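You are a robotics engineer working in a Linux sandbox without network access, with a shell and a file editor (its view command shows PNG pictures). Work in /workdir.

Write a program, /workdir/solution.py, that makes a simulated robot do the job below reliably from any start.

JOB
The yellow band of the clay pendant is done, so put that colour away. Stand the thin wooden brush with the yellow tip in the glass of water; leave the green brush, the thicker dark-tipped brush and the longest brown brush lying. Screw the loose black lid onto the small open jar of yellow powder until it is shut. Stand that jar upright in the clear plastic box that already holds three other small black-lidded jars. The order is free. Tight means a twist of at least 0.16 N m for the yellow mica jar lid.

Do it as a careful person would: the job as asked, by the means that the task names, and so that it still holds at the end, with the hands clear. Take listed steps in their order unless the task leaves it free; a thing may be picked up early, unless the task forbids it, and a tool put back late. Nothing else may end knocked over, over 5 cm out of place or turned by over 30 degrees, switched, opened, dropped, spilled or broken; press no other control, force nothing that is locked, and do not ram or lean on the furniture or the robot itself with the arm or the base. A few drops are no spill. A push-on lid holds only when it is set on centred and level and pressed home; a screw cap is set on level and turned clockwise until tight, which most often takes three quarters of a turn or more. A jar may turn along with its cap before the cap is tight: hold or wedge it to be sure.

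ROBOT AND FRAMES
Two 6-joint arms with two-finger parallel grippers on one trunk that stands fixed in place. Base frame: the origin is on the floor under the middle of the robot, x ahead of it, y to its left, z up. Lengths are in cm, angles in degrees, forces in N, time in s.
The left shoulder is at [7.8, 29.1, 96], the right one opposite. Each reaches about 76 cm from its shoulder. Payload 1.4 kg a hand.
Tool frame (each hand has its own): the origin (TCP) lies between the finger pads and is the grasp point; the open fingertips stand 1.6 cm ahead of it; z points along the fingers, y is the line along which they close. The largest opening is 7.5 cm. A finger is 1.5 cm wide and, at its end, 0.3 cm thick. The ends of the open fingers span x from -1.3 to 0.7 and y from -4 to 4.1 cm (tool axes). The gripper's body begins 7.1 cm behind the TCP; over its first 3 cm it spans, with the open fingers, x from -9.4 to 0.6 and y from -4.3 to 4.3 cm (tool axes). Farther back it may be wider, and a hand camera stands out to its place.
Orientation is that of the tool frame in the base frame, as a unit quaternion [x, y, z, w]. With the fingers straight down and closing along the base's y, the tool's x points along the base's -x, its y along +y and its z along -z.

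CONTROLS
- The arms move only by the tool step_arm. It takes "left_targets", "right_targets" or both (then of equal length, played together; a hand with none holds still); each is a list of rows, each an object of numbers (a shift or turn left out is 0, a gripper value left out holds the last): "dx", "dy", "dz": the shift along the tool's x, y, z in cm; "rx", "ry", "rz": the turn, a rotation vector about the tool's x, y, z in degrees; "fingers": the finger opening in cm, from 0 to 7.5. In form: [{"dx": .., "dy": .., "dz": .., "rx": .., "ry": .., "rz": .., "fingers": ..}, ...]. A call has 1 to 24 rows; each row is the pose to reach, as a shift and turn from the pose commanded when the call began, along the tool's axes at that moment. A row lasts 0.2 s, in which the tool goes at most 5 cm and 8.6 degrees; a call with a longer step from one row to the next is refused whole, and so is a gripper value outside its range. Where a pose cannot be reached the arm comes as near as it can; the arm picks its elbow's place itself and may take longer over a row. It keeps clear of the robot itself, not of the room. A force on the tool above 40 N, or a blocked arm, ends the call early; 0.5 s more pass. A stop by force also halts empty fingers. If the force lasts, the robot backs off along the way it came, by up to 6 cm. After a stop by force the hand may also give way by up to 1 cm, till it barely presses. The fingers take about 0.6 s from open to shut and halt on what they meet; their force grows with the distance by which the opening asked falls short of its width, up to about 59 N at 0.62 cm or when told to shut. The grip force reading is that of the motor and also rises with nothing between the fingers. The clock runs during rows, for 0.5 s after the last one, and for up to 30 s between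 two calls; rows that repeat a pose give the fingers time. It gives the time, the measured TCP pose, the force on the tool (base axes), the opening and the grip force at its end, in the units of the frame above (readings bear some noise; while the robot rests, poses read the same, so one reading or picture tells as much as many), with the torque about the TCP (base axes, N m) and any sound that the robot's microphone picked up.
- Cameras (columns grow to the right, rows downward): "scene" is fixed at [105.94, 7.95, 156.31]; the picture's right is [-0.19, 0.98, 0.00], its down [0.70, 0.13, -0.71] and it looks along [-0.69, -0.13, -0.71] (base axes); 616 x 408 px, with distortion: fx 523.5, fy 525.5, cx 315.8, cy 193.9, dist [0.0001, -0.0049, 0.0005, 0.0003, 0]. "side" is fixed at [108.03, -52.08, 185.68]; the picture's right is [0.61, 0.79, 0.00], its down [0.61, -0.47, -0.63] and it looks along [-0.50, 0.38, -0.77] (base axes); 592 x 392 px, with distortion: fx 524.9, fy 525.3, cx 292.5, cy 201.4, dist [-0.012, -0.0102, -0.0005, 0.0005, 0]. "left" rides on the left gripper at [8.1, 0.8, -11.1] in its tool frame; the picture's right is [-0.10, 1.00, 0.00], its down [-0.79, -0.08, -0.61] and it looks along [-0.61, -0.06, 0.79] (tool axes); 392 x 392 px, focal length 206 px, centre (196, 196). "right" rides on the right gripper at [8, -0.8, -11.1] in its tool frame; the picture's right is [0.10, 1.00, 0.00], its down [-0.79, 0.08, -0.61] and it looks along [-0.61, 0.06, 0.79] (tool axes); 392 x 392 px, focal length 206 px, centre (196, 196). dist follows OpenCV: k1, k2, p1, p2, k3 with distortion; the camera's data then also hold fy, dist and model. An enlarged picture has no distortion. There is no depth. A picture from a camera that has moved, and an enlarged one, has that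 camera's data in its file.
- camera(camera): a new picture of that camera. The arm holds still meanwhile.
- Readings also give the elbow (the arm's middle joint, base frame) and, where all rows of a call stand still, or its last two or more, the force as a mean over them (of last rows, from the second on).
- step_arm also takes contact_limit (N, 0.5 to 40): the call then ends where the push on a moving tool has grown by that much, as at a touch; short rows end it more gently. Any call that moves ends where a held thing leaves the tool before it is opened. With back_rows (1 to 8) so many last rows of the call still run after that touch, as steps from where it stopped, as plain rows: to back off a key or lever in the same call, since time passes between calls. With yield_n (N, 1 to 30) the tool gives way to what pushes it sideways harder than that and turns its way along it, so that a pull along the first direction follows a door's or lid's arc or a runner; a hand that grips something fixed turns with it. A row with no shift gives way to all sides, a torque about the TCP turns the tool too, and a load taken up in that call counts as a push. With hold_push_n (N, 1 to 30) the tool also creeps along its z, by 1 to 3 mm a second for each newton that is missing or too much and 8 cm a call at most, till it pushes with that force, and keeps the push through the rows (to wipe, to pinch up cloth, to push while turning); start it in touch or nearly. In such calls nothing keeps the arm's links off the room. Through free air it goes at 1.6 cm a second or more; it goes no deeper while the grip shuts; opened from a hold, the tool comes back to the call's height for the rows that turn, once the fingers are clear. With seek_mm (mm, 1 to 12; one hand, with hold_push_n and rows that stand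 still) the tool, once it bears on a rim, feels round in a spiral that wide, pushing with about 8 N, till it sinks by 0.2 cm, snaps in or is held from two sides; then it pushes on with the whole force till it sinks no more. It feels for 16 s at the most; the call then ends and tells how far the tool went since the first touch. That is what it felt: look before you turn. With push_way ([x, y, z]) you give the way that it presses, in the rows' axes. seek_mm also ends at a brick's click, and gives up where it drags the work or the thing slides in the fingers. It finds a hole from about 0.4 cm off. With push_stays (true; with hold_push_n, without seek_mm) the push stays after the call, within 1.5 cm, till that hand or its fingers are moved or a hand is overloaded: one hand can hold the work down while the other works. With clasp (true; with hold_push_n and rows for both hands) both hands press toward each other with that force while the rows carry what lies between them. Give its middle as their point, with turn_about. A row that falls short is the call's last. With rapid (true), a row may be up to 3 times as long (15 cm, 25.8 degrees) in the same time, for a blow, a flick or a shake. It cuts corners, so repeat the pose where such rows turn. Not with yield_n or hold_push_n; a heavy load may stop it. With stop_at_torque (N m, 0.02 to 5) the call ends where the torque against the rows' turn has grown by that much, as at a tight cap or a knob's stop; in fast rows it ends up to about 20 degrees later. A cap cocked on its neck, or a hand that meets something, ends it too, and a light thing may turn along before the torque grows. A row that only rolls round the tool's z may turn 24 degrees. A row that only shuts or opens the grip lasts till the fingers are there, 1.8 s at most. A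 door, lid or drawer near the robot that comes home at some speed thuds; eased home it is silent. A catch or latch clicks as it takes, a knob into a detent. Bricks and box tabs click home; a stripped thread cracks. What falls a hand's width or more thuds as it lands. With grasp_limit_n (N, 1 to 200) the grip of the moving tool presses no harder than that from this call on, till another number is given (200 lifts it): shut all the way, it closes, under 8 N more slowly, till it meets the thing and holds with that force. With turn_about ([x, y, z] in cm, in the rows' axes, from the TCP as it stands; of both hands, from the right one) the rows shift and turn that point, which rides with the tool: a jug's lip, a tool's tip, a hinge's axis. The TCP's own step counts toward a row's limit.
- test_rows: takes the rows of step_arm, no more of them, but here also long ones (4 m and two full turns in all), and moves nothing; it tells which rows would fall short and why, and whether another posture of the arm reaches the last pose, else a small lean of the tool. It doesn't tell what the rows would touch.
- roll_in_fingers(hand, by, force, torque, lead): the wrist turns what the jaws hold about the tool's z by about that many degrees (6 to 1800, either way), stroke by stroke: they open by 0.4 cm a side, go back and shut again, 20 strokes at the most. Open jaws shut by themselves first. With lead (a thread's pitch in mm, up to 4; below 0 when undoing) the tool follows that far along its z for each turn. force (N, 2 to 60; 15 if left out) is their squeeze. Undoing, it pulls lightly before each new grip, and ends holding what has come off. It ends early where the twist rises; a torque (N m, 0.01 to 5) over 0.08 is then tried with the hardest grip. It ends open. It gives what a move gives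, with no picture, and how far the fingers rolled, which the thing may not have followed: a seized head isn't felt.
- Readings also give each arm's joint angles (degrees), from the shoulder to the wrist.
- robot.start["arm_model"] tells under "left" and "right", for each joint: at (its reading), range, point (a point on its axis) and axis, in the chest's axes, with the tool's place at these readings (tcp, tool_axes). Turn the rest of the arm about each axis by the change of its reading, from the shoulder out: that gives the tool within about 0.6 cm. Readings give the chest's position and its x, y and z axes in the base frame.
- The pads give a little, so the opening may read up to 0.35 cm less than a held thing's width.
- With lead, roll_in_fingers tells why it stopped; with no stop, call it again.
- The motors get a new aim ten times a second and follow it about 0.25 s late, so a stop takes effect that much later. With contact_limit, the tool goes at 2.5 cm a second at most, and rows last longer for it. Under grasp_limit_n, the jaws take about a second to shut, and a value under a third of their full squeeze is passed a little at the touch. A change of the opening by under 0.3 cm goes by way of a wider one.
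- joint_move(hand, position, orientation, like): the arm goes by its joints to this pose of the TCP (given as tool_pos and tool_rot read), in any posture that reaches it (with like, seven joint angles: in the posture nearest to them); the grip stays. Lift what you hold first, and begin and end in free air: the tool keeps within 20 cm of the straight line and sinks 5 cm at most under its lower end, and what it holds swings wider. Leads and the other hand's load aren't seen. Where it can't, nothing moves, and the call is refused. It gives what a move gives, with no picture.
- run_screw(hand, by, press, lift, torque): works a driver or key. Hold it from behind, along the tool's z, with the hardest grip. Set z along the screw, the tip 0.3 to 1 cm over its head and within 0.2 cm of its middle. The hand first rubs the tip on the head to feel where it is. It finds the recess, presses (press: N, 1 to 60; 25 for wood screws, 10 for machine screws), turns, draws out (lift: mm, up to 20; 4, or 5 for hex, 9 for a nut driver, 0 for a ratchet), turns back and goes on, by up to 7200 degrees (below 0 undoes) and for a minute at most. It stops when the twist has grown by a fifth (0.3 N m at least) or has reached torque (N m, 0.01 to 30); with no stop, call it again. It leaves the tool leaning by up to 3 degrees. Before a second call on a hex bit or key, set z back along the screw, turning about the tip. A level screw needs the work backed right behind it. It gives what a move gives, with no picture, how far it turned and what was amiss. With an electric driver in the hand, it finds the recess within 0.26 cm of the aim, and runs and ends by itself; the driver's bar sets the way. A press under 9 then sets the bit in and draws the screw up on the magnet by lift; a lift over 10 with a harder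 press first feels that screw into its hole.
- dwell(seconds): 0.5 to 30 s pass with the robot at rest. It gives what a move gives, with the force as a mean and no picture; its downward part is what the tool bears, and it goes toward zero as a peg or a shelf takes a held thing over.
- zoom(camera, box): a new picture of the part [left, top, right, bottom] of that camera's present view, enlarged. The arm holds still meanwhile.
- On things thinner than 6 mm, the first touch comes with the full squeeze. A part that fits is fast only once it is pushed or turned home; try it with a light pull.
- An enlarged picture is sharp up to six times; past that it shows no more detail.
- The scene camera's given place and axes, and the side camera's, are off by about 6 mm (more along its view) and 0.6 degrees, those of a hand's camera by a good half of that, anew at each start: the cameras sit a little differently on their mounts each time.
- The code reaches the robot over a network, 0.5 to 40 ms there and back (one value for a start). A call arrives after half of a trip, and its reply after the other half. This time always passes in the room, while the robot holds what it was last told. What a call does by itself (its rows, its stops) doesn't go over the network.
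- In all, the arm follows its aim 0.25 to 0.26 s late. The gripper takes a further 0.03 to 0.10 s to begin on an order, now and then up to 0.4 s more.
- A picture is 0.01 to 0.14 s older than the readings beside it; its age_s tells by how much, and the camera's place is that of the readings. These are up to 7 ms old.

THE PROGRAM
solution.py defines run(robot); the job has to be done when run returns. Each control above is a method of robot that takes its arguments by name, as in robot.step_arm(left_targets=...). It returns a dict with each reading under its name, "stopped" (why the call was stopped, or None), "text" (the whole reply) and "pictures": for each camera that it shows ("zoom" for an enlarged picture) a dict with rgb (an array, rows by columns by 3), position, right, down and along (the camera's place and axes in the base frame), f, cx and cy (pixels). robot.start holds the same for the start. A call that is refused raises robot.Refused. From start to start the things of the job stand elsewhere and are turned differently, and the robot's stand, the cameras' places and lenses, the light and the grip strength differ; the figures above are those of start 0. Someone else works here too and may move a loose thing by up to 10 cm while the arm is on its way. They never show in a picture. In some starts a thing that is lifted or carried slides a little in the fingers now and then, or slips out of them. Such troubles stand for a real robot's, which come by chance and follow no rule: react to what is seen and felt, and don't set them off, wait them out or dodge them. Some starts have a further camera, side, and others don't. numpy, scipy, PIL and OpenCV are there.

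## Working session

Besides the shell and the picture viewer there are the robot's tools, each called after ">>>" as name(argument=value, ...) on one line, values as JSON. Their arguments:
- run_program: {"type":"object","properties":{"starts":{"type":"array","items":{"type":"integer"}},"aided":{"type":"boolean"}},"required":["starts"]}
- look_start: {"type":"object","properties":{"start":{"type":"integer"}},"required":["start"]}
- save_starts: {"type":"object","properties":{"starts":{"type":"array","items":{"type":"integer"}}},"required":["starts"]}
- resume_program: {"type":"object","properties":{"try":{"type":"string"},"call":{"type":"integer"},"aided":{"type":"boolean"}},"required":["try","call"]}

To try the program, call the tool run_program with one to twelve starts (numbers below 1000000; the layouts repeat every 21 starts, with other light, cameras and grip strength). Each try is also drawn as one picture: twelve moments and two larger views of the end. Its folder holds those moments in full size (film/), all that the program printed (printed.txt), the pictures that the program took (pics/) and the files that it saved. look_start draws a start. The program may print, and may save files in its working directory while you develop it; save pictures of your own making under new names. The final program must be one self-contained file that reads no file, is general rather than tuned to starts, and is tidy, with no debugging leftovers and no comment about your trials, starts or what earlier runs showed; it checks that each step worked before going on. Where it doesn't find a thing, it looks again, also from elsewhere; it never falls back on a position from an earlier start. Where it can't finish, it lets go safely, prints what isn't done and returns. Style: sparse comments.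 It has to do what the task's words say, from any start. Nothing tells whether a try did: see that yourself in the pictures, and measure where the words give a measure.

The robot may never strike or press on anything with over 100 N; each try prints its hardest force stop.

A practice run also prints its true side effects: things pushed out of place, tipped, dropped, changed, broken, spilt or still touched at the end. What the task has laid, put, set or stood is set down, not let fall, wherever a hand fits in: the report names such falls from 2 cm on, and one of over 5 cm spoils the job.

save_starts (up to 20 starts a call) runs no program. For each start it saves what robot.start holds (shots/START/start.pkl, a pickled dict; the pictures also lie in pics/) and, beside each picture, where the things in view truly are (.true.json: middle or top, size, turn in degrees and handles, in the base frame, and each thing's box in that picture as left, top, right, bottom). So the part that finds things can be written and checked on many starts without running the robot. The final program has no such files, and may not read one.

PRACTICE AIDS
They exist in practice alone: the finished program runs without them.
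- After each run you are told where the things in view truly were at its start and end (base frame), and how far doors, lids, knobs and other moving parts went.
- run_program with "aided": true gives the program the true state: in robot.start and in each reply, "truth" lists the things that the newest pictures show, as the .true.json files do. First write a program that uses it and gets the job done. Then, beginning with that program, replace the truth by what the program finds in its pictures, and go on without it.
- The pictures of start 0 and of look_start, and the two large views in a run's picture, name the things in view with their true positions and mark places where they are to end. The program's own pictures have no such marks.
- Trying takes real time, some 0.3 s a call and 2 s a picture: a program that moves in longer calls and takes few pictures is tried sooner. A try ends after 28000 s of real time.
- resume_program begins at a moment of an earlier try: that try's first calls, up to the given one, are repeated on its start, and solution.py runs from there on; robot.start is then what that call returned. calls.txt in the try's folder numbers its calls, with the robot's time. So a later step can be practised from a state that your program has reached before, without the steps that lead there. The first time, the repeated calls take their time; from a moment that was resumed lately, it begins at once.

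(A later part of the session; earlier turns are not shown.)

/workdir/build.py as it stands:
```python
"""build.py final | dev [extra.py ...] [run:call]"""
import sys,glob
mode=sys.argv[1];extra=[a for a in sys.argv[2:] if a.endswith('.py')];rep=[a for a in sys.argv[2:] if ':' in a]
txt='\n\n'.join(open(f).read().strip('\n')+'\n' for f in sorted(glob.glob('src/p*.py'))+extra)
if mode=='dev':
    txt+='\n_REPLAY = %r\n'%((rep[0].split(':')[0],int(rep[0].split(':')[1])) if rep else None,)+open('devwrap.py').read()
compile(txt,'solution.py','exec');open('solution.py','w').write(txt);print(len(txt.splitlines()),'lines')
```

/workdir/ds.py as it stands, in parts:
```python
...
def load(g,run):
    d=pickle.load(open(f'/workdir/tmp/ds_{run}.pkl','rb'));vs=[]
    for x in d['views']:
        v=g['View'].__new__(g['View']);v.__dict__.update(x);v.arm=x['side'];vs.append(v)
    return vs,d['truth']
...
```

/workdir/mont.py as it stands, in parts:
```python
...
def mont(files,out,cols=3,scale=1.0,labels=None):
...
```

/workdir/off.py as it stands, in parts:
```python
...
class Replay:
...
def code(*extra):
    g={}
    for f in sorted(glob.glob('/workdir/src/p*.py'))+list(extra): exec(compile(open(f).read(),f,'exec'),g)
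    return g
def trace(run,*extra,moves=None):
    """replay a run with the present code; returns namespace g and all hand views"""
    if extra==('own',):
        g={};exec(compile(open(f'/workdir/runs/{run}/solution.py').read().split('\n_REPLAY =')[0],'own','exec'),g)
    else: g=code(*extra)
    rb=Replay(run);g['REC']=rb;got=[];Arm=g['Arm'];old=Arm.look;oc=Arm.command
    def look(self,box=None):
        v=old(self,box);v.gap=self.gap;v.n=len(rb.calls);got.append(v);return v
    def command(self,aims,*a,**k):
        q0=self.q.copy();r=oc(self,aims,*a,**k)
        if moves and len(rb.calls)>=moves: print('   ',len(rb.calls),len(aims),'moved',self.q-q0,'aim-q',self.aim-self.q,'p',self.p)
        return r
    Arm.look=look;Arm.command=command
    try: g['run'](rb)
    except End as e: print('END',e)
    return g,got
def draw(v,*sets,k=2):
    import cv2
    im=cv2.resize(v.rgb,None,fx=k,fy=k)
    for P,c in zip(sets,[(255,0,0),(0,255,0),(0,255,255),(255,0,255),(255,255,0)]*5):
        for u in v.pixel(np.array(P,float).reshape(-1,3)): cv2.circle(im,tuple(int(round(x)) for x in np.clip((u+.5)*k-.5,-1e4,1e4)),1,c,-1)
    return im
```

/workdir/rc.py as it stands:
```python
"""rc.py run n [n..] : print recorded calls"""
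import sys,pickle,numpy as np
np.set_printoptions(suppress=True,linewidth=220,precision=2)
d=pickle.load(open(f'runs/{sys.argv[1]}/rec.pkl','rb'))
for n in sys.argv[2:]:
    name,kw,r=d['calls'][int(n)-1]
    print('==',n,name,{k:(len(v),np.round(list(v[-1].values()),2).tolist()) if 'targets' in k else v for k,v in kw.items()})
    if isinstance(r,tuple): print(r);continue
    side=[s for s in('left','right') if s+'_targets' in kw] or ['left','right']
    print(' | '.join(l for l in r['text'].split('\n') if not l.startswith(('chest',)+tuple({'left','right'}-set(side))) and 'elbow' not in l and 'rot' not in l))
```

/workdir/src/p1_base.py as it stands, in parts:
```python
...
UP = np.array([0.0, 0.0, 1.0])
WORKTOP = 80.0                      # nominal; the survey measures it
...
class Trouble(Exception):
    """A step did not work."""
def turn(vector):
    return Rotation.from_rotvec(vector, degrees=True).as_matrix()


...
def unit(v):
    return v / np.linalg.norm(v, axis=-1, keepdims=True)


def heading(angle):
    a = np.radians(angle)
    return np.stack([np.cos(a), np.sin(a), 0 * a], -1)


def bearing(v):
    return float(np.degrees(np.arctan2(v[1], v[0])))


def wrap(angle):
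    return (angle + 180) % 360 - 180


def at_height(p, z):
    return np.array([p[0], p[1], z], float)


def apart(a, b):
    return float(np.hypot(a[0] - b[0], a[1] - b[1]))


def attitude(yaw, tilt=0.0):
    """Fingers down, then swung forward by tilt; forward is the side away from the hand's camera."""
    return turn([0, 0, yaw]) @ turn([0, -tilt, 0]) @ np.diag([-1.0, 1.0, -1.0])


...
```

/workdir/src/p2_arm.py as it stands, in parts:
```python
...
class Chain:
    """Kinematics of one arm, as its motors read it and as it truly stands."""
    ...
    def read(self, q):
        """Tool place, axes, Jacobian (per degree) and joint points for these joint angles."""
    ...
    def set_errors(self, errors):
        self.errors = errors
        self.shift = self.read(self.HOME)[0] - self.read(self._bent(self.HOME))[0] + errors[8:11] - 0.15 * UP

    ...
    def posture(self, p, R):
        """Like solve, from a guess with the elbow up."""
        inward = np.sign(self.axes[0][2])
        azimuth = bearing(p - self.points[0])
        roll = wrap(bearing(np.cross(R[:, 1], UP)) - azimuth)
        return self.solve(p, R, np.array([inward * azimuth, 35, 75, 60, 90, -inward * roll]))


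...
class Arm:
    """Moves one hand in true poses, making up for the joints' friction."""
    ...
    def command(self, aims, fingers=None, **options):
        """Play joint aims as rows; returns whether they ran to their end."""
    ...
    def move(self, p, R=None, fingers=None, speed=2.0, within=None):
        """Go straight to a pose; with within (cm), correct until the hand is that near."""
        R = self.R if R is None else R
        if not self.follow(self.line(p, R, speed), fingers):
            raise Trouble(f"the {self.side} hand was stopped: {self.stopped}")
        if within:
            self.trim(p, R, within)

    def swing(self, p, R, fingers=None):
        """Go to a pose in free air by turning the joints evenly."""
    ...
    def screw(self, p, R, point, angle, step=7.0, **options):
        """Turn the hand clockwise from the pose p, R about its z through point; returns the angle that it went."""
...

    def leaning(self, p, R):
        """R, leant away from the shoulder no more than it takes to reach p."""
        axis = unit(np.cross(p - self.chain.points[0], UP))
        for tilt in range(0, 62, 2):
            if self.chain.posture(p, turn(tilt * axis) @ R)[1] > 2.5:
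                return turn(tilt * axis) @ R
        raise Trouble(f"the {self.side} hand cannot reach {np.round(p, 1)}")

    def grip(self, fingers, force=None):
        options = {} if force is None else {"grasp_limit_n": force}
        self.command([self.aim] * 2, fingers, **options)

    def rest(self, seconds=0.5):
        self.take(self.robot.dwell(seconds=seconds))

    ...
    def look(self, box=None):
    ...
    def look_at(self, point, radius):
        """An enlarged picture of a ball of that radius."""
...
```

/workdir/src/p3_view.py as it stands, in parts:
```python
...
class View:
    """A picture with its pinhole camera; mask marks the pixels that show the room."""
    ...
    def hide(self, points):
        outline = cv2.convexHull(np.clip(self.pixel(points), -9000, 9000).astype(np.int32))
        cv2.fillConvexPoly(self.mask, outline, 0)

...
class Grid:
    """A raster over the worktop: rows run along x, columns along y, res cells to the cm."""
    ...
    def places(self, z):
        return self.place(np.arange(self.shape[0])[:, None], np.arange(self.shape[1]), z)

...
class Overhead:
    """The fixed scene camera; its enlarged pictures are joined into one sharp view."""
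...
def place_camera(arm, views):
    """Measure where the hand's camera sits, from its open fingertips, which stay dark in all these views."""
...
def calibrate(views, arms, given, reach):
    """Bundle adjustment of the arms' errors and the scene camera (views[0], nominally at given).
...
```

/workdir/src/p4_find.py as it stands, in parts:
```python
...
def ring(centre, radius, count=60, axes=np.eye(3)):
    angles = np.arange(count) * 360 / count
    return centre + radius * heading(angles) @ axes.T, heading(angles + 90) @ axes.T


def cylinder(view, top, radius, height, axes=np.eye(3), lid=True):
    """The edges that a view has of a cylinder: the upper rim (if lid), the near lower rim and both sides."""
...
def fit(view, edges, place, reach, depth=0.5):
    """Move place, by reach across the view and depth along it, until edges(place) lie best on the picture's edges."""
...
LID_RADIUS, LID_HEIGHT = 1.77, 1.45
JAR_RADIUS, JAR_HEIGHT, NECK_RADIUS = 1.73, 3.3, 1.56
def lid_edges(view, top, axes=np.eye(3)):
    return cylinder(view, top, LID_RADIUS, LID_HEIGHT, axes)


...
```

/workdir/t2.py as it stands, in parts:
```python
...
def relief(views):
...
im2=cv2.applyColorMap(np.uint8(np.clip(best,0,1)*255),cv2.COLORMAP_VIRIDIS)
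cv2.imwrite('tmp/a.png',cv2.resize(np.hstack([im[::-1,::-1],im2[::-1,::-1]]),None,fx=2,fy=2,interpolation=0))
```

```bash
cd /workdir && cat > src/p5_room.py <<'EOF'
# ---------------------------------------------------------------- obstacles

def hand_points(gap):
    """Points all over a hand with that opening, in its tool frame."""
    t, across, outer, side = (a.ravel() for a in np.meshgrid([0, 0.08, 0.18, 0.3, 0.45, 0.6, 0.8, 1], [0, 0.5, 1], [0, 1], [-1, 1]))
    fingers = np.stack([0.63 - 9.6 * t * across, side * (gap / 2 + outer * (0.3 + 2.6 * t)), 1.48 - 7.5 * t], -1)
    body = list(itertools.product((0.6, -4.4, -9.4), (-5.5, -2.7, 0, 2.7, 5.5), (-7.1, -10)))
    camera = list(itertools.product((3, 5, 6.7, 8.1, 9.5), (-2, 0, 2), (-9.7, -11.1, -12.5)))
    return np.concatenate([fingers, body, camera])


class Relief:
    """How high things stand on the worktop, from the levels at which the views agree."""

    STEP = 0.4

    def __init__(self, views, level):
        self.grid, self.level = Grid(5), level
        rises = np.arange(26) * self.STEP
        agreement = np.array([self._agreement(views, level + rise) for rise in rises])
        sure = agreement.max(0) > 0.2
        self.height = np.where(sure, rises[agreement.argmax(0)], 0).astype(np.float32)
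        flat = cv2.morphologyEx(np.uint8(agreement[0] > np.maximum(agreement[2:].max(0), 0.25)), cv2.MORPH_OPEN, np.ones((3, 3)))
        self.worktop = cv2.fillConvexPoly(0 * flat, cv2.convexHull(cv2.findNonZero(flat)), 1)
        self.posts = {}
        self._layers = None

    def _agreement(self, views, z):
        total = np.zeros(self.grid.shape + (3,), np.float32)
        own, count = np.zeros((2,) + self.grid.shape, np.float32)
        for view in views:
            rgb, valid = view.top(z, self.grid)
            detail = cv2.GaussianBlur(np.log(rgb.astype(np.float32) + 12), (0, 0), 0.7)
            detail -= cv2.GaussianBlur(detail, (0, 0), 2.0)
            valid = cv2.erode(np.uint8(valid), np.ones((5, 5)))
            detail *= (valid / np.sqrt(cv2.GaussianBlur((detail ** 2).sum(2), (0, 0), 1.7) + 0.03 ** 2))[..., None]
            total += detail
            own += (detail ** 2).sum(2)
            count += valid
        return cv2.GaussianBlur(((total ** 2).sum(2) - own) / (count * (count - 1) + 6), (0, 0), 1.7)

    def paint(self, points, width, height):
        cells = np.round((np.reshape(points, (-1, 3))[:, 1::-1] - [self.grid.y, self.grid.x]) * self.grid.res).astype(np.int32)
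        cv2.polylines(self.height, [np.repeat(cells, 2, 0)], True, height, int(width * self.grid.res))
        self._layers = None

    def crowding(self, points, but=()):
        """A cost for how near these points come to things; posts (top, radius) are the things known by name."""
        if self._layers is None:
            self._layers = np.array([cv2.GaussianBlur(np.float32(self.height > 0.75 * rise + 0.1), (0, 0), (0.25 + 0.12 * rise) * self.grid.res)
                                     for rise in np.arange(36) * self.STEP])
        cells = np.c_[(points[:, 2] - self.level) / self.STEP, (points[:, :2] - [self.grid.x, self.grid.y]) * self.grid.res]
        cost = self._layers[tuple(np.clip(np.round(cells).astype(int), 0, np.array(self._layers.shape) - 1).T)].sum()
        for name, (top, radius) in self.posts.items():
            if name not in but:
                beside = np.linalg.norm(points[:, :2] - top[:2], axis=1) - radius
                clearance = np.hypot(np.maximum(beside, 0), np.maximum(points[:, 2] - top[2], 0)).min()
                cost += 100 * np.exp(-clearance / 0.5)
        return float(cost)

    def free_spots(self, radius):
        """Places with no raised thing within radius, well inside the worktop."""
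        room = cv2.distanceTransform(np.pad(self.worktop & (self.height < 0.5), 1), cv2.DIST_L2, 5)[1:-1, 1:-1] / self.grid.res
        inside = cv2.distanceTransform(np.pad(self.worktop, 1), cv2.DIST_L2, 5)[1:-1, 1:-1] / self.grid.res
        spots = self.grid.places(self.level)[::4, ::4][((room > radius) & (inside > 3.5))[::4, ::4]]
        return [s for s in spots if all(apart(s, top) > r + radius + 1.5 for top, r in self.posts.values())]
EOF
cat > src/p7_job.py <<'EOF'
# ---------------------------------------------------------------- the job

SURVEY = {"left": [(40, 24, 95, 10, 0), (50, 14, 93, -20, 18), (41, 6, 93.5, -35, 8), (39, 14, 93, -85, 0), (42, 16, 93, 45, 0)],
          "right": [(42, -22, 96, 0, 5), (54, -16, 95, 10, 25), (52, -2, 94, 35, 32), (42, -4, 95, 40, 15)]}
PARK = {"left": np.array([26.0, 30, 100]), "right": np.array([26.0, -30, 100])}
CRUISE = 14.0
YAWS = range(-180, 180, 10)


class Hold:
    """A thing in a hand: its reference point and axes in the tool frame, and where it was taken from."""

    def __init__(self, name, arm, place):
        self.name, self.arm, self.home = name, arm, place
        self.point, self.axes = arm.R.T @ (place - arm.p), arm.R.T
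        self.pose, self.gap = (arm.p, arm.R), arm.gap

    @property
    def place(self):
        return self.arm.p + self.arm.R @ self.point

    def upright(self, yaw):
        """The hand's attitude that holds the thing as it lay, at that yaw."""
        return turn([0, 0, yaw - yaw_of(self.axes.T)]) @ self.axes.T

    def check(self):
        if self.arm.gap < 0.5 * self.gap:
            raise Trouble(f"the {self.name} slipped out of the fingers")


def yaw_of(R):
    return bearing(np.cross(R[:, 1], UP))


class Job:
    def __init__(self, robot):
        self.robot = robot
        self.left, self.right = self.arms = Arm(robot, "left"), Arm(robot, "right")
        self.overhead = Overhead(robot)
        self.level, self.relief = WORKTOP, None
        self.known, self.last_seen = {}, {}
        self.hold, self.capped = None, False

    # ------------------------------------------------------------ looking

    def tour(self, arm, tips=None):
        views = []
        for x, y, z, yaw, tilt in SURVEY[arm.side]:
            arm.swing(np.array([x, y, z], float), attitude(yaw, tilt))
            views.append(arm.look())
            if tips is not None:
                tips.append(arm.look([98, 100, 294, 296]))
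        arm.swing(PARK[arm.side], attitude(0))
        return views

    def survey(self):
        views = [self.overhead.look()] + [arm.look() for arm in self.arms]
        self.right.swing(PARK["right"], attitude(0))
        for arm in self.arms:
            tips = []
            views += self.tour(arm, tips)
            place_camera(arm, tips)
        for reach in (9, 3.5):
            spots, _ = calibrate(views, self.arms, View(self.robot.start["pictures"]["scene"]), reach)
        self.overhead.C, self.overhead.R = views[0].C, views[0].R
        self.level = float(np.percentile(spots[:, 2], 30))
        self.relief = Relief(views, self.level)
        for name in ("glass", "jar", "lid", "brush", "box"):
            self.note(name, FINDERS[name](views, self.level))
        return views

    def note(self, name, place):
        """Keep where a thing is, or with None that this isn't known."""
        self.known[name] = place
        self.relief.posts.pop(name, None)
        if place is not None:
            self.last_seen[name] = place
            if name == "box":
                self.relief.paint(place, 0.8, BOX_HEIGHT)
            elif name == "brush":
                self.relief.paint(place, 2.0, 0)
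            else:
                self.relief.paint(place, 2 * RADIUS[name] + 2, 0)
                self.relief.posts[name] = place, RADIUS[name]

    def glances(self, centre):
        """Fresh views of the surroundings of a place, from the scene camera and the nearer hand."""
        for arm in self.arms:
            self.park(arm)
        views = [self.overhead.look_at(centre, 16, 18, 8)]
        arm = min(self.arms, key=lambda a: apart(a.chain.points[0], centre))
        radial = bearing(centre - arm.chain.points[0])
        for yaw, back in ((radial - 50, -3), (radial, 4), (radial, -6), (radial + 50, -3)):
            p = at_height(centre - back * heading(yaw), self.level + CRUISE + 2)
            arm.swing(p, arm.leaning(p, attitude(yaw)))
            views.append(arm.look())
        return views

    def need(self, name):
        """Where a thing is; if that isn't known, it is looked for near its last place and then everywhere."""
        kind = "closed jar" if name == "jar" and self.capped else name
        if self.known[name] is None and name in self.last_seen:
            centre = np.reshape(self.last_seen[name], (-1, 3)).mean(0)
            self.note(name, FINDERS[kind](self.glances(centre), self.level))
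        if self.known[name] is None:
            for arm in self.arms:
                self.park(arm)
            views = [self.overhead.look()] + self.tour(self.left) + self.tour(self.right)
            self.note(name, FINDERS[kind](views, self.level))
        if self.known[name] is None:
            raise Trouble(f"the {name} was not found")
        return self.known[name]

    def approach(self, name, go, measure):
        """Bring a hand to a thing and measure it from there; follows it if it has been moved meanwhile."""
        for _ in range(4):
            place = self.need(name)
            arm = go(place)
            self.note(name, measure(arm, place))
            if self.known[name] is not None:
                return arm, self.known[name]
            print(f"The {name} is not where it was; looking for it.")
        raise Trouble(f"the {name} could not be seen from close by")

    # ------------------------------------------------------------ moving

    def choose(self, options, gap, but=(), load=np.zeros((0, 3)), most=25):
        """Of options (cost, arm, poses, ...), the one in reach whose poses crowd other things least; or None."""
        points = np.concatenate([hand_points(gap), load])
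        costs = [o[0] + max(self.relief.crowding(points @ R.T + p, but) for p, R in o[2]) for o in options]
        for k in np.argsort(costs):
            if costs[k] < most and all(options[k][1].reaches(*pose) for pose in options[k][2]):
                return options[k]
        return None

    def rise(self, arm, height=CRUISE):
        if arm.p[2] < self.level + height - 1.5:
            up = at_height(arm.p, self.level + height)
            arm.move(up, arm.leaning(up, arm.R))

    def park(self, arm):
        if apart(arm.p, PARK[arm.side]) > 5:
            self.rise(arm)
            arm.swing(PARK[arm.side], attitude(0))

    def travel(self, arm, p, R, fingers=None):
        self.park(self.right if arm is self.left else self.left)
        self.rise(arm)
        over = at_height(p, max(p[2], self.level + CRUISE))
        arm.swing(over, arm.leaning(over, R), fingers)
        if self.hold:
            self.hold.check()
        arm.move(p, R, within=0.25)

    # ------------------------------------------------------------ round things

    def grasps(self, name, top, arms, tilts):
        options = []
        for arm, yaw, tilt in itertools.product(arms, YAWS, tilts):
            R = attitude(yaw, tilt)
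            depth = 0.0 if name == "lid" else 0.9 * min(tilt / 30, 1)
            p = top - 0.1 * R[:, 0] + (0.4 * (1 - min(tilt / 30, 1)) + 0.4 * (name == "lid") * min(tilt / 30, 1) - depth) * UP
            if abs(wrap(yaw - bearing(top - arm.chain.points[0]))) < 100:
                options.append((0.1 * tilt, arm, [(p, R), (p + 3 * UP, R)]))
        return self.choose(options, 5, but=[name])

    def take(self, name, arms, tilts):
        kind = "closed jar" if name == "jar" and self.capped else name
        plan = {}

        def go(top):
            grasp = self.grasps(name, top, arms, tilts)
            if grasp is None:
                raise Trouble(f"there is no way to grip the {name}")
            _, arm, ((p, R), hover) = grasp
            plan.update(offset=p - top, R=R)
            self.travel(arm, *hover, fingers=5)
            return arm

        arm, top = self.approach(name, go, lambda arm, top: MEASURES[kind](arm.look_at(top - UP, 4), top))
        arm.move(top + plan["offset"], plan["R"], within=0.15)
        arm.grip(0, 200)
        self.note(name, None)
        if not 2.9 < arm.gap < 3.9:
            arm.grip(5)
            raise Trouble(f"the fingers missed the {name}")
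        self.hold = Hold(name, arm, top)
        arm.move(arm.p + 3 * UP, plan["R"])
        self.hold.check()

    def set_down(self, top, R):
        """Lower the held thing until it stands with its top there, and let go."""
        hold, arm = self.hold, self.hold.arm
        p = top - R @ hold.point
        arm.move(p + 0.5 * UP, R, within=0.2)
        hold.check()
        arm.move(p - 0.35 * UP, R, speed=0.3)
        self.release(4.6)
        arm.move(at_height(arm.p, p[2] + 3), R, speed=1)
        self.note(hold.name, top)

    def release(self, gap):
        arm = self.hold.arm
        arm.relax()
        arm.grip(gap)
        self.hold = None

    def put(self, spots):
        """Stand the held thing on the best of these spots, given as (cost, place)."""
        hold, arm = self.hold, self.hold.arm
        height = CLOSED_HEIGHT if hold.name == "jar" and self.capped else HEIGHT[hold.name]
        options = []
        for (cost, spot), yaw in itertools.product(spots, YAWS):
            top, R = at_height(spot, self.level + 0.1 + height), hold.upright(yaw)
            if abs(wrap(yaw - bearing(top - arm.chain.points[0]))) < 100:
                options.append((cost, arm, [(top - R @ hold.point + rise * UP, R) for rise in (0, 3)], top))
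        base = hold.point + ring(-height * UP, RADIUS[hold.name], 12)[0] @ hold.axes.T
        choice = self.choose(options, 4.6, load=base)
        if choice is None:
            raise Trouble(f"there is no room to set the {hold.name} down")
        self.travel(arm, *choice[2][1])
        self.set_down(choice[3], choice[2][0][1])

    # ------------------------------------------------------------ closing the jar

    def strokes(self, top):
        """The left hand's best turn over the jar: (cost, arm, poses)."""
        options = []
        for yaw, angle in itertools.product(YAWS, (0, 60, 120, 180)):
            p = top + 1.3 * UP
            poses = [(p, attitude(yaw - a)) for a in range(0, angle + 1, 30)] + [(p + 3 * UP, attitude(yaw))]
            options.append(((180 - angle) / 30, self.left, poses))
        return self.choose(options, 3.6, but=["jar", "lid"])

    def cap_jar(self):
        arm, plan = self.left, {}
        self.take("lid", [arm], [0])
        hold = self.hold

        def go(top):
            plan["stroke"] = self.strokes(top)
            if plan["stroke"] is None:
                raise Trouble("the hand cannot turn the lid where the jar stands")
            self.travel(arm, top + 5.5 * UP, arm.leaning(top + 5.5 * UP, plan["stroke"][2][0][1]))
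            return arm

        def measure(arm, top):
            hold.check()
            view = arm.look_at(top + 2 * UP, 4.5)
            axes = arm.R @ hold.axes
            lid, _ = fit(view, lambda v, t: lid_edges(v, t, axes), hold.place, 0.5)
            hold.point = arm.R.T @ (lid - arm.p)
            view.hide(np.concatenate([ring(lid - h * axes[:, 2], LID_RADIUS + 0.1, axes=axes)[0] for h in (0, LID_HEIGHT)]))
            return MEASURES["jar"](view, top)

        _, top = self.approach("jar", go, measure)
        poses = plan["stroke"][2]
        R = poses[0][1]
        arm.move(top + (LID_HEIGHT + 0.3) * UP - R @ hold.point, R, within=0.1)
        hold.check()
        arm.command([arm.aim] * 6, hold_push_n=5, seek_mm=4)
        sunk = top[2] + LID_HEIGHT - hold.place[2]
        log("seek", arm, sunk)
        if not (0.4 < sunk < 1.5 and apart(hold.place, top) < 1.5):
            self.note("jar", None)
            raise Trouble("the lid did not go onto the jar")
        self.capped, hold.name, hold.home = True, "jar", hold.place
        self.note("jar", None)
        self.last_seen["jar"] = hold.place
        if len(poses) > 2:
            arm.screw(arm.p, R, hold.place, 30 * (len(poses) - 2), step=8.0, hold_push_n=6)
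        log("stroke", arm)

    def meeting(self):
        """Poses in the air in which the left hand turns the lid and the right holds the jar from below."""
        options = []
        for x, y, rise, way in itertools.product((35, 38, 41, 44), (10, 15, 20), (19, 21, 23), (80, 90, 100)):
            p, lean = np.array([x, y, self.level + rise]), turn(35 * np.cross(UP, heading(way)))
            turning = [(p, lean @ attitude(way - 35 - a)) for a in (0, 45, 90)]
            R = attitude(way, 90)
            holding = [(p - 3.6 * lean[:, 2] - back * R[:, 2], R) for back in (0, 3, 6, 9)]
            options.append((0.3 * rise - 0.1 * x + abs(way - 90) / 10, self.right, holding, turning))
        while options:
            choice = self.choose(options, 6.5)
            if choice is None:
                break
            if all(self.left.reaches(*pose) for pose in choice[3]):
                return choice[3][0], choice[2][0][1]
            options = [o for o in options if o is not choice]
        raise Trouble("the hands have no room to meet")

    def tighten(self):
        left, right, hold = self.left, self.right, self.hold
        (p, R), holding = self.meeting()
        left.move(left.p + 2.5 * UP, left.leaning(left.p + 2.5 * UP, attitude(yaw_of(left.R))), speed=1)
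        self.travel(left, p, R)
        hold.check()
        axis = -R[:, 2]
        foot = hold.place - (CLOSED_HEIGHT + 0.15) * axis
        back = foot + 0.6 * axis - 9 * holding[:, 2]
        right.swing(back + 4 * UP, holding, fingers=6.5)
        right.move(back, holding)
        right.move(foot + 0.6 * axis - 4.5 * holding[:, 2], holding, within=0.25)
        seen, score = fit(right.look_at(foot + 1.5 * axis, 4), lambda v, t: foot_edges(v, t, left.R), foot, 0.9, 0.7)
        log("foot", right, seen - foot, score)
        right.move(foot + 0.6 * axis, holding, within=0.15, speed=1)
        try:
            stopped = False
            for _ in range(9):
                right.grip(0, 200)
                hold.check()
                if not 2.9 < right.gap < 3.9:
                    raise Trouble("the right hand did not get hold of the jar")
                went = left.screw(left.p, R, hold.place, 90, step=3.0, stop_at_torque=0.3)
                log("turn", left, went)
                if stopped and left.stopped and went < 25:
                    return
                stopped = bool(left.stopped)
                hold.check()
                right.grip(5.5)
                left.screw(left.p, left.R, hold.place, -went)
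                left.move(p, R, within=0.2)
            raise Trouble("the lid does not get tight")
        finally:
            right.grip(6)
            right.move(back, holding)
            right.move(back + 4 * UP, holding)
            right.swing(PARK["right"], attitude(0))

    def close_jar(self):
        if self.capped:
            self.take("jar", [self.left], [0])
        else:
            self.cap_jar()
        self.tighten()
        self.put([(0, self.hold.home)])

    # ------------------------------------------------------------ the box

    def berths(self, corners, arms, attitudes):
        """The best place for the jar in the box: (cost, arm, poses, top)."""
        origin, a, b = corners[0], corners[1] - corners[0], corners[3] - corners[0]
        steps = [np.arange(2.6, np.linalg.norm(side) - 2.5, 0.7) for side in (a, b)]
        tops = [at_height(origin + i * unit(a) + j * unit(b), self.level + 0.15 + CLOSED_HEIGHT) for i, j in itertools.product(*steps)]
        around = np.concatenate([ring(-2.5 * UP, r, 16)[0] for r in (1.0, 1.9, 2.7)])
        tops = sorted((self.relief.crowding(top + around), k, top) for k, top in enumerate(tops))[:12]
        options = [(0.3 * cost + extra, arm, [(top - 0.9 * UP + rise * UP, R) for rise in (0, 4)], top, tilt)
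                   for (cost, _, top), arm, (extra, R, tilt) in itertools.product(tops, arms, attitudes)
                   if abs(wrap(yaw_of(R) - bearing(top - arm.chain.points[0]))) < 50]
        choice = self.choose(options, 4.6, but=["jar"], most=40)
        if choice is None:
            raise Trouble("there is no room for the jar in the box")
        return choice

    def box_jar(self):
        attitudes = [(0.3 * tilt, attitude(yaw, tilt), tilt) for yaw in YAWS for tilt in (0, 15, 30, 35, 40, 45, 50)]
        berth = self.berths(self.need("box"), self.arms, attitudes)
        log("berth", berth[1], berth[3], berth[4], yaw_of(berth[2][0][1]))
        self.take("jar", [berth[1]], range(berth[4] + 2, 56, 4))
        hold, arm, plan = self.hold, self.hold.arm, {}

        def go(corners):
            plan["berth"] = self.berths(corners, [arm], [(0, hold.upright(yaw), 0) for yaw in range(-180, 180, 5)])
            self.travel(arm, *plan["berth"][2][1])
            return arm

        self.approach("box", go, lambda arm, corners: MEASURES["box"](arm.look(), corners))
        log("berth", arm, plan["berth"][3])
        self.set_down(plan["berth"][3], plan["berth"][2][0][1])
        arm.look_at(plan["berth"][3], 5)

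    # ------------------------------------------------------------ the brush

    def stand_brush(self):
        plan = {}

        def go(ends):
            way = unit(ends[1] - ends[0])
            options = []
            for arm, length, tilt in itertools.product(self.arms, (10.5, 11.5, 12.5, 13.5), (10, 20)):
                R = attitude(bearing(way), tilt)
                p = at_height(ends[0] + length * way, self.level + 0.05) - R @ APEX
                options.append((0.1 * tilt + abs(length - 11.5) + apart(p, arm.chain.points[0]) / 10, arm, [(p, R), (p + 3 * UP, R)], length, tilt))
            grasp = self.choose(options, 2.2)
            if grasp is None:
                raise Trouble("there is no way to grip the brush")
            plan.update(length=grasp[3], tilt=grasp[4])
            self.travel(grasp[1], *grasp[2][1], fingers=2.2)
            return grasp[1]

        arm, ends = self.approach("brush", go, lambda arm, ends: MEASURES["brush"](arm.look(), ends))
        way = unit(ends[1] - ends[0])
        R = attitude(bearing(way), plan["tilt"])
        p = at_height(ends[0] + plan["length"] * way, ends[0][2] - 0.35) - R @ APEX
        arm.move(p + 0.9 * UP, R, within=0.15)
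        arm.move(p - 0.1 * UP, R, speed=0.3)
        log("brush down", arm)
        arm.grip(0, 30)
        log("brush grip", arm)
        self.note("brush", None)
        if not 0.15 < arm.gap < 0.9:
            arm.grip(2.2)
            raise Trouble("the fingers missed the brush")
        hold = self.hold = Hold("brush", arm, ends[0])
        arm.move(arm.p + 3 * UP, R, speed=1)
        log("brush up", arm)
        hold.check()
        arm.look()

        def stance(rim, yaw):
            R = turn([0, 0, yaw]) @ turn([0, -BRUSH_RISE, 0]) @ turn([0, 0, -bearing(way)]) @ hold.axes.T
            return rim - (GLASS_DEPTH - 0.2) * UP - 1.9 * heading(yaw) - R @ hold.point, R

        def carry(rim):
            options = []
            for yaw in YAWS:
                p, R = stance(rim, yaw)
                options.append((abs(wrap(yaw - bearing(rim - arm.chain.points[0]))) / 30, arm,
                                [(p, R), (p - 5 * R[:, 2], R), (p + (GLASS_DEPTH + 2) * UP, R)], yaw))
            choice = self.choose(options, 3, but=["glass"])
            if choice is None:
                raise Trouble("the hand has no room at the glass")
            plan["yaw"] = choice[3]
            self.rise(arm, 19)
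            self.travel(arm, *choice[2][2])
            return arm

        _, rim = self.approach("glass", carry, lambda arm, rim: MEASURES["glass"](arm.look(), rim))
        log("over glass", arm)
        self.overhead.look_at(rim, 8, height=20)
        p, R = stance(rim, plan["yaw"])
        arm.move(p + 1.0 * UP, R, within=0.2)
        hold.check()
        arm.look()
        arm.move(p, R, speed=0.3)
        log("in glass", arm)
        self.release(3)
        arm.move(arm.p - 5 * R[:, 2] + UP, R, speed=1)
        arm.look()
        self.rise(arm, 22)

    def let_go(self):
        """Put back whatever a hand still holds."""
        hold = self.hold
        if hold is None:
            return
        if hold.arm.gap < 0.5 * hold.gap:
            self.release(5)
        elif hold.name == "brush":
            p, R = hold.pose
            self.rise(hold.arm, 19)
            self.travel(hold.arm, p + 3 * UP, R)
            hold.arm.move(p, R, speed=0.5)
            self.release(2.2)
        else:
            self.put([(0, hold.home)])


def run(robot):
    job = Job(robot)
    job.survey()
    for step, aim in ((job.close_jar, "screw the lid on"), (job.box_jar, "stand the jar in the box"), (job.stand_brush, "stand the brush in the glass")):
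        for _ in range(3):
            try:
                step()
                break
            except (Trouble, robot.Refused) as trouble:
                print(f"Trying to {aim}: {trouble}.")
                job.let_go()
        else:
            print(f"Not done: {aim}.")
    for arm in job.arms:
        job.park(arm)
EOF
cat >> src/p4_find.py <<'EOF'


def foot_edges(view, foot, axes):
    return cylinder(view, foot, JAR_RADIUS, 1.8, axes * [1, 1, 1])


CLOSED_HEIGHT = 3.62
GLASS_RADIUS, GLASS_HEIGHT, GLASS_DEPTH = 3.4, 7.6, 7.0
BOX_HEIGHT = 3.0
BRUSH_RISE = 59
APEX = np.array([0.63, 0, 1.48])
RADIUS = {"lid": LID_RADIUS, "jar": LID_RADIUS, "glass": GLASS_RADIUS}
HEIGHT = {"lid": LID_HEIGHT, "jar": JAR_HEIGHT, "glass": GLASS_HEIGHT}
EOF
python3 - <<'EOF'
import re
s=open('/workdir/src/p2_arm.py').read()
s=s.replace('''    def leaning(self, p, R):''','''    def reaches(self, p, R):
        return apart(p, self.chain.points[0]) < 75 and self.chain.posture(p, R)[1] > 2.5

    def leaning(self, p, R):''')
s=s.replace("if self.chain.posture(p, turn(tilt * axis) @ R)[1] > 2.5:","if self.reaches(p, turn(tilt * axis) @ R):")
s=s.replace('''    def rest(self''','''    def relax(self):
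        """Take back what the command presses with."""
        self.command([self.q + self.SAG] * 2)

    def rest(self''')
open('/workdir/src/p2_arm.py','w').write(s)
EOF
cat > dlog.py <<'EOF'
def log(tag, a, *more):
    LOG.append(" ".join(map(str, (tag, len(REC.calls), "p", a.p, "tilt", np.round(a.R[:2, 2] * 57.3), "yaw %.0f" % yaw_of(a.R), "F", np.round(a.force), "gap", a.gap, *[np.round(m, 2) for m in more], (a.stopped or "")[17:60]))))
    open("log.txt", "w").write("\n".join(LOG) + "\n")
LOG = []
EOF
cat > aid.py <<'EOF'
NAMES = {"lid": "yellow mica jar lid", "jar": "yellow mica jar", "closed jar": "yellow mica jar lid", "glass": "brush water glass", "brush": "round paint brush", "box": "clear pigment box"}

def true_thing(kind, back=400):
    for reply in [c[2] for c in REC.calls[::-1][:back]] + [REC.start] * (back > 100):
        t = reply.get("truth") if isinstance(reply, dict) else None
        for x in (t["things"] if isinstance(t, dict) else t or []):
            if x["name"] == NAMES[kind]:
                return x

def true_place(kind, back=400):
    x = true_thing(kind, back)
    if x is None:
        return None
    c, way = np.array(x.get("centre", x.get("top")), float), heading(x["yaw"])
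    if x.get("tilt", 0) > 10:
        print(kind, "is tilted", x["tilt"], c)
    if kind == "brush":
        return np.array([c + 10 * way, c - 10 * way])
    if kind == "box":
        side = np.cross(UP, way)
        return np.array([c + 7.65 * a * way + 5.65 * b * side for a, b in ((1, 1), (1, -1), (-1, -1), (-1, 1))])
    return c + {"lid": 0.73, "closed jar": 0.73, "jar": 1.6, "glass": 3.8}[kind] * UP

def measure_aided(kind):
    def measure(view, place):
        now = true_place(kind, 1)
        if now is None:
            now = true_place(kind)
        if np.abs(now - place).max() > 1:
            print("MOVED", kind, len(REC.calls), np.reshape(place, (-1, 3)).mean(0), np.reshape(now, (-1, 3)).mean(0))
            return None
        if kind in ("lid", "closed jar", "jar"):
            p, s = fit(view, jar_edges if kind == "jar" else lid_edges, place, 1)
            log("fit " + kind, view.arm, p - now, s)
            return p
        return now
    return measure

FINDERS = {k: (lambda views, level, k=k: true_place(k)) for k in NAMES}
MEASURES = {k: measure_aided(k) for k in NAMES}
EOF
python3 build.py dev dlog.py aid.py 012_start0:45
```

```text
1339 lines
```

>>> resume_program(try="012_start0", call=45, aided=true)

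```text
start 0: the program ran to its end; ended at 213 s after 91 calls; force stops 0; side effects: none; picture: runs/021_start0/film.png
truly, at the start (base frame, cm): round paint brush middle [36.2, 16.5, 80.4], turned 92.0 degrees; water cup top [39.5, 3.1, 80.7], turned -90.0 degrees; yellow mica jar middle [46.1, 15.5, 81.8], turned 161.0 degrees; clear pigment box top [63.9, -15.6, 80.1], turned -116.0 degrees; short paint brush middle [39.2, 14.5, 80.4], turned -79.0 degrees; brush water glass middle [39.5, 3.2, 83.9], turned -90.0 degrees; order form middle [37.1, -23.2, 80.0], its own corners [[30.6, -9.0, 80.1], [29.6, -36.9, 80.0], [43.6, -37.4, 80.0], [44.6, -9.5, 80.0]], 100% lying open; thin paint brush middle [42.4, 16.7, 80.4], turned -69.0 degrees; yellow mica jar lid middle [43.0, 9.0, 80.8], turned -90.0 degrees; long paint brush middle [44.9, -0.8, 80.5], turned -7.0 degrees; clay scrap middle [49.0, -24.4, 84.6], turned 168.0 degrees; clear plastic bag middle [48.8, -24.3, 84.5]; packing slip middle [47.4, -19.8, 80.0], its own corners [[42.7, -8.7, 80.0], [38.9, -28.3, 80.0], [52.1, -30.9, 80.0], [55.9, -11.3, 80.0]], 100% lying open; clay scrap middle [48.8, -24.6, 83.9], turned -124.0 degrees; paper scrap middle [43.7, 26.5, 80.3], its own corners [[37.3, 29.0, 80.7], [43.1, 19.7, 81.3], [50.2, 23.9, 80.8], [44.3, 33.4, 80.4]], 100% lying open; clay scrap middle [49.2, -24.3, 83.2], turned -170.0 degrees
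truly, at the end (base frame, cm): round paint brush middle [42.3, 1.0, 88.6], turned 142.0 degrees; water cup top [39.5, 3.1, 80.6], turned -90.0 degrees; yellow mica jar middle [46.1, 15.5, 81.8], turned 160.0 degrees; clear pigment box top [63.9, -15.6, 80.1], turned -116.0 degrees; brush water glass middle [39.5, 3.1, 83.9], turned -90.0 degrees; yellow mica jar lid middle [42.9, 8.4, 80.8], turned -139.0 degrees; glitter pot lid middle [47.9, 2.9, 80.9], turned -70.0 degrees; long paint brush middle [44.9, -0.9, 80.5], turned -7.0 degrees; short paint brush middle [39.0, 14.5, 80.4], turned -77.0 degrees; order form middle [37.1, -23.2, 80.0], its own corners [[30.6, -9.0, 80.1], [29.6, -36.9, 80.0], [43.6, -37.4, 80.0], [44.6, -9.5, 80.0]], 100% lying open; glitter pot middle [47.9, 2.9, 80.6], turned -70.0 degrees; thin paint brush middle [42.5, 16.9, 80.4], turned -70.0 degrees; green mica jar lid middle [55.0, 2.0, 83.0], turned 35.0 degrees; bead pot lid middle [52.2, 11.6, 81.2], turned 67.0 degrees; bead pot middle [52.2, 11.6, 80.7], turned 67.0 degrees; green mica jar middle [55.0, 2.0, 81.8], turned 35.0 degrees
Trying to screw the lid on: the lid did not go onto the jar.
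Trying to screw the lid on: the left hand cannot reach [ 26.  30. 100.].
Trying to screw the lid on: the left hand cannot reach [ 26.  30. 100.].
Not done: screw the lid on.
Trying to stand the jar in the box: the left hand cannot reach [ 26.  30. 100.].
Trying to stand the jar in the box: the left hand cannot reach [ 26.  30. 100.].
Trying to stand the jar in the box: the left hand cannot reach [ 26.  30. 100.].
Not done: stand the jar in the box.
Traceback (most recent call last):
  File "solution.py", line 1334, in run
    _run(rec)
    ~~~~^^^^^
  File "solution.py", line 1241, in run
    job.park(arm)
    ~~~~~~~~^^^^^
  File "solution.py", line 912, in park
    arm.swing(PARK[arm.side], attitude(0))
    ~~~~~~~~~^^^^^^^^^^^^^^^^^^^^^^^^^^^^^
  File "solution.py", line 256, in swing
    raise Trouble(f"the {self.side} hand cannot reach {np.round(p, 1)}")
<run_path>.Trouble: the left hand cannot reach [ 26.  30. 100.]

calls 136
```

```bash
cd /workdir && cat runs/021_start0/log.txt; cat > t3.py <<'EOF'
import off,numpy as np,pickle
g,got=off.trace('021_start0','own')
EOF
python3 - <<'EOF'
import sys;sys.path.insert(0,'/workdir')
import off,numpy as np,pickle
g=off.code();globals().update(g)
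st=pickle.load(open('/workdir/runs/012_start0/rec.pkl','rb'))['start']
L=Chain(st,'left')
for e in (0,-8):
    L.set_errors(np.r_[0,0,0,e,np.zeros(13)])
    for p in ([26,30,100],[28,30,97],[30,32,96]): print(L.posture(np.array(p,float),attitude(0)),L.posture(np.array(p,float),attitude(0,10)))
EOF
```

```text
fit lid 48 p [43.15  9.   84.8 ] tilt [0. 0.] yaw 60 F [0. 0. 2.] gap 5.0 [-0.01 -0.34 -0.15] 0.43 
fit jar 58 p [46.11 15.53 88.93] tilt [-0. -0.] yaw 60 F [-2.  2.  1.] gap 3.51 [ 0.14 -0.22 -0.05] 0.54 
seek 62 p [46.53 15.55 85.14] tilt [ 3. -3.] yaw 61 F [ 1. -0.  7.] gap 3.51 0.06 
fit lid 79 p [42.97  8.58 84.98] tilt [0. 0.] yaw 40 F [ 2. -1.  1.] gap 5.0 [ 0.15 -0.29 -0.19] 0.47 
fit lid 97 p [43.35  8.28 85.04] tilt [ 1. -0.] yaw 40 F [ 1. -1.  1.] gap 5.0 [ 0.27 -0.24 -0.22] 0.46 
berth 111 p [ 26.03 -29.94 100.28] tilt [1. 0.] yaw 1 F [3. 0. 1.] gap 7.51 [ 66.85 -13.31  83.74] 40 10.0 
berth 112 p [ 26.03 -29.94 100.28] tilt [1. 0.] yaw 1 F [3. 0. 1.] gap 7.51 [ 66.85 -13.31  83.74] 40 10.0 
berth 112 p [ 26.03 -29.94 100.28] tilt [1. 0.] yaw 1 F [3. 0. 1.] gap 7.51 [ 66.85 -13.31  83.74] 40 10.0 
brush down 117 p [36.13 15.87 81.64] tilt [  1. -20.] yaw -88 F [-1. -1.  3.] gap 2.19 
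brush grip 118 p [36.05 15.86 81.63] tilt [  0. -20.] yaw -88 F [-3.  1.  2.] gap 0.41 
brush up 119 p [35.97 15.86 84.88] tilt [  1. -20.] yaw -88 F [ 1.  0. -2.] gap 0.41 
over glass 124 p [41.38  1.37 99.71] tilt [ 43. -36.] yaw -40 F [-0. -0.  2.] gap 0.41 
in glass 131 p [41.28  1.21 90.55] tilt [ 43. -36.] yaw -40 F [0. 0. 2.] gap 0.41 
(array([ -0.01,  -5.89, 105.31,  80.65,  90.  ,  -0.02]), 7.351682635075477) (array([ -0.02, -15.01, 111.78,  73.16,  90.  ,  -0.02]), 14.835887355857153)
(array([ -0.01,  -1.63, 108.16,  73.54,  90.  ,  -0.02]), 14.463782787757822) (array([ -0.01, -10.96, 115.52,  65.39,  90.  ,  -0.02]), 22.61349036719207)
(array([ -4.03,   3.01, 105.74,  71.32,  90.  ,  -4.04]), 16.682296339641553) (array([ -4.5 ,  -6.27, 113.83,  62.41,  89.22,  -4.43]), 25.589348895279386)
(array([-0.01,  1.4 , 99.18, 87.59, 90.  , -0.01]), 0.4133388916501275) (array([ -0.01,  -7.73, 106.87,  78.91,  90.  ,  -0.02]), 9.091780872256294)
(array([ -0.01,   5.76, 101.35,  81.06,  90.  ,  -0.01]), 6.940765163154055) (array([ -0.01,  -3.49, 109.88,  71.65,  90.  ,  -0.01]), 16.34613246952489)
(array([-3.61, 10.39, 98.3 , 79.47, 90.  , -3.61]), 8.533523485971813) (array([ -3.97,   1.16, 107.6 ,  69.3 ,  89.31,  -3.92]), 18.696764890272448)
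```

View /workdir/runs/021_start0/film.png

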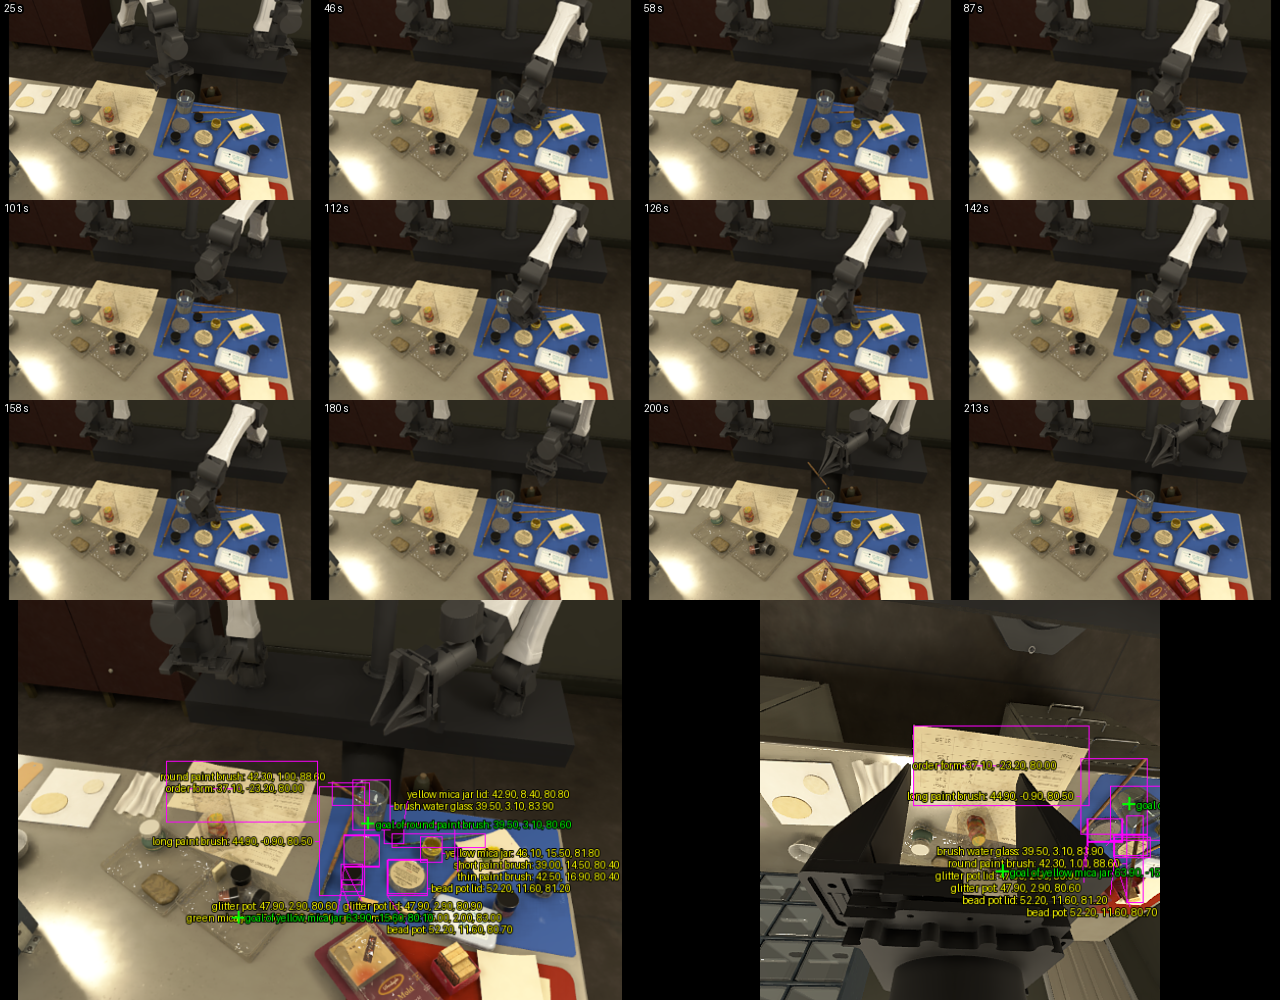

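```bash
cd /workdir && python3 rc.py 021_start0 59 60 61 62 | cut -c1-420; cat > t3.py <<'EOF'
import off,numpy as np,cv2,mont
g={};exec(compile(open('runs/021_start0/solution.py').read().split('\n_REPLAY =')[0],'own','exec'),g)
g['LOG']=[];g['log']=lambda *a:None
fits=[];f0=g['fit']
def fit(view,edges,place,reach,depth=0.5):
    p,s=f0(view,edges,place,reach,depth);fits.append((view,edges(view,p)[0]));print(place,p,s,view.tool[1].T@(p-view.tool[0]));return p,s
g['fit']=fit
rb=off.Replay('021_start0');rb.old=rb.old[:62];g['REC']=rb
try: g['run'](rb)
except off.End: pass
mont.mont([off.draw(fits[0][0],fits[0][1]),off.draw(fits[1][0],fits[1][1],fits[2][1])],'tmp/a.png',2)
EOF
python3 t3.py
```

```text
== 59 step_arm {'left_targets': (8, [-0.26, -0.67, 3.56, 0.03, 0.27, -0.18])}
time_s: 60.2 | left_tool_pos: [46.44, 16.01, 85.75] | left_force: [0.4, -0.7, 1.8] | left_wrist_torque: [-0.01, 0.03, -0.03] | left_finger_gap: 3.51 | left_grip_force: 59.3 | left_joint angles: [13.6, 50.8, 0.0, 60.6, 76.7, 90.2, 70.1] | left joints allow a turn about the tool's z of: [190.0, -40.0]
== 60 step_arm {'left_targets': (4, [0.07, 0.25, -0.52, -0.02, 0.02, 0.61])}
time_s: 61.5 | left_tool_pos: [46.04, 16.12, 85.58] | left_force: [-4.1, 1.5, -0.3] | left_wrist_torque: [-0.02, -0.01, 0.02] | left_finger_gap: 3.51 | left_grip_force: 59.0 | left_joint angles: [13.7, 50.8, 0.0, 61.2, 77.0, 90.3, 69.9] | left joints allow a turn about the tool's z of: [190.0, -40.0]
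== 61 step_arm {'left_targets': (4, [-0.07, -0.44, -0.22, 0.99, -0.13, -0.58])}
time_s: 62.8 | left_tool_pos: [46.36, 16.0, 85.72] | left_force: [-1.3, 0.2, -0.9] | left_wrist_torque: [0.05, 0.03, -0.02] | left_finger_gap: 3.51 | left_grip_force: 59.3 | left_joint angles: [13.6, 50.8, 0.0, 60.8, 76.7, 90.0, 69.9] | left joints allow a turn about the tool's z of: [190.0, -40.0]
== 62 step_arm {'left_targets': (6, [0.0, 0.0, 0.0, 0.0, 0.0, 0.0]), 'hold_push_n': 5, 'seek_mm': 4}
time_s: 80.8 | left_tool_pos: [46.52, 16.06, 85.13] | left_force: [8.3, -0.8, 8.7] | left_mean force: [0.77, -0.14, 6.82] | left_wrist_torque: [0.0, -0.12, -0.03] | left_finger_gap: 3.51 | left_grip_force: 59.0 | left_joint angles: [12.7, 47.4, 0.0, 67.9, 69.6, 88.1, 70.2] | left joints allow a turn about the tool's z of: [190.0, -40.0] | the left tool went since the first touch: [0.11, 0.07, 0.06]
[43.    9.   81.53] [42.99  8.66 81.38] 0.4290043881064967 [ 0.38 -0.03  3.42]
[46.   15.53 88.45] [46.03 15.39 88.53] 0.7124281852476059 [ 0.17 -0.    0.4 ]
[46.1 15.5 83.4] [46.24 15.28 83.35] 0.5431347993703989 [ 0.15 -0.24  5.58]
Trying to screw the lid on: the lid did not go onto the jar.
```

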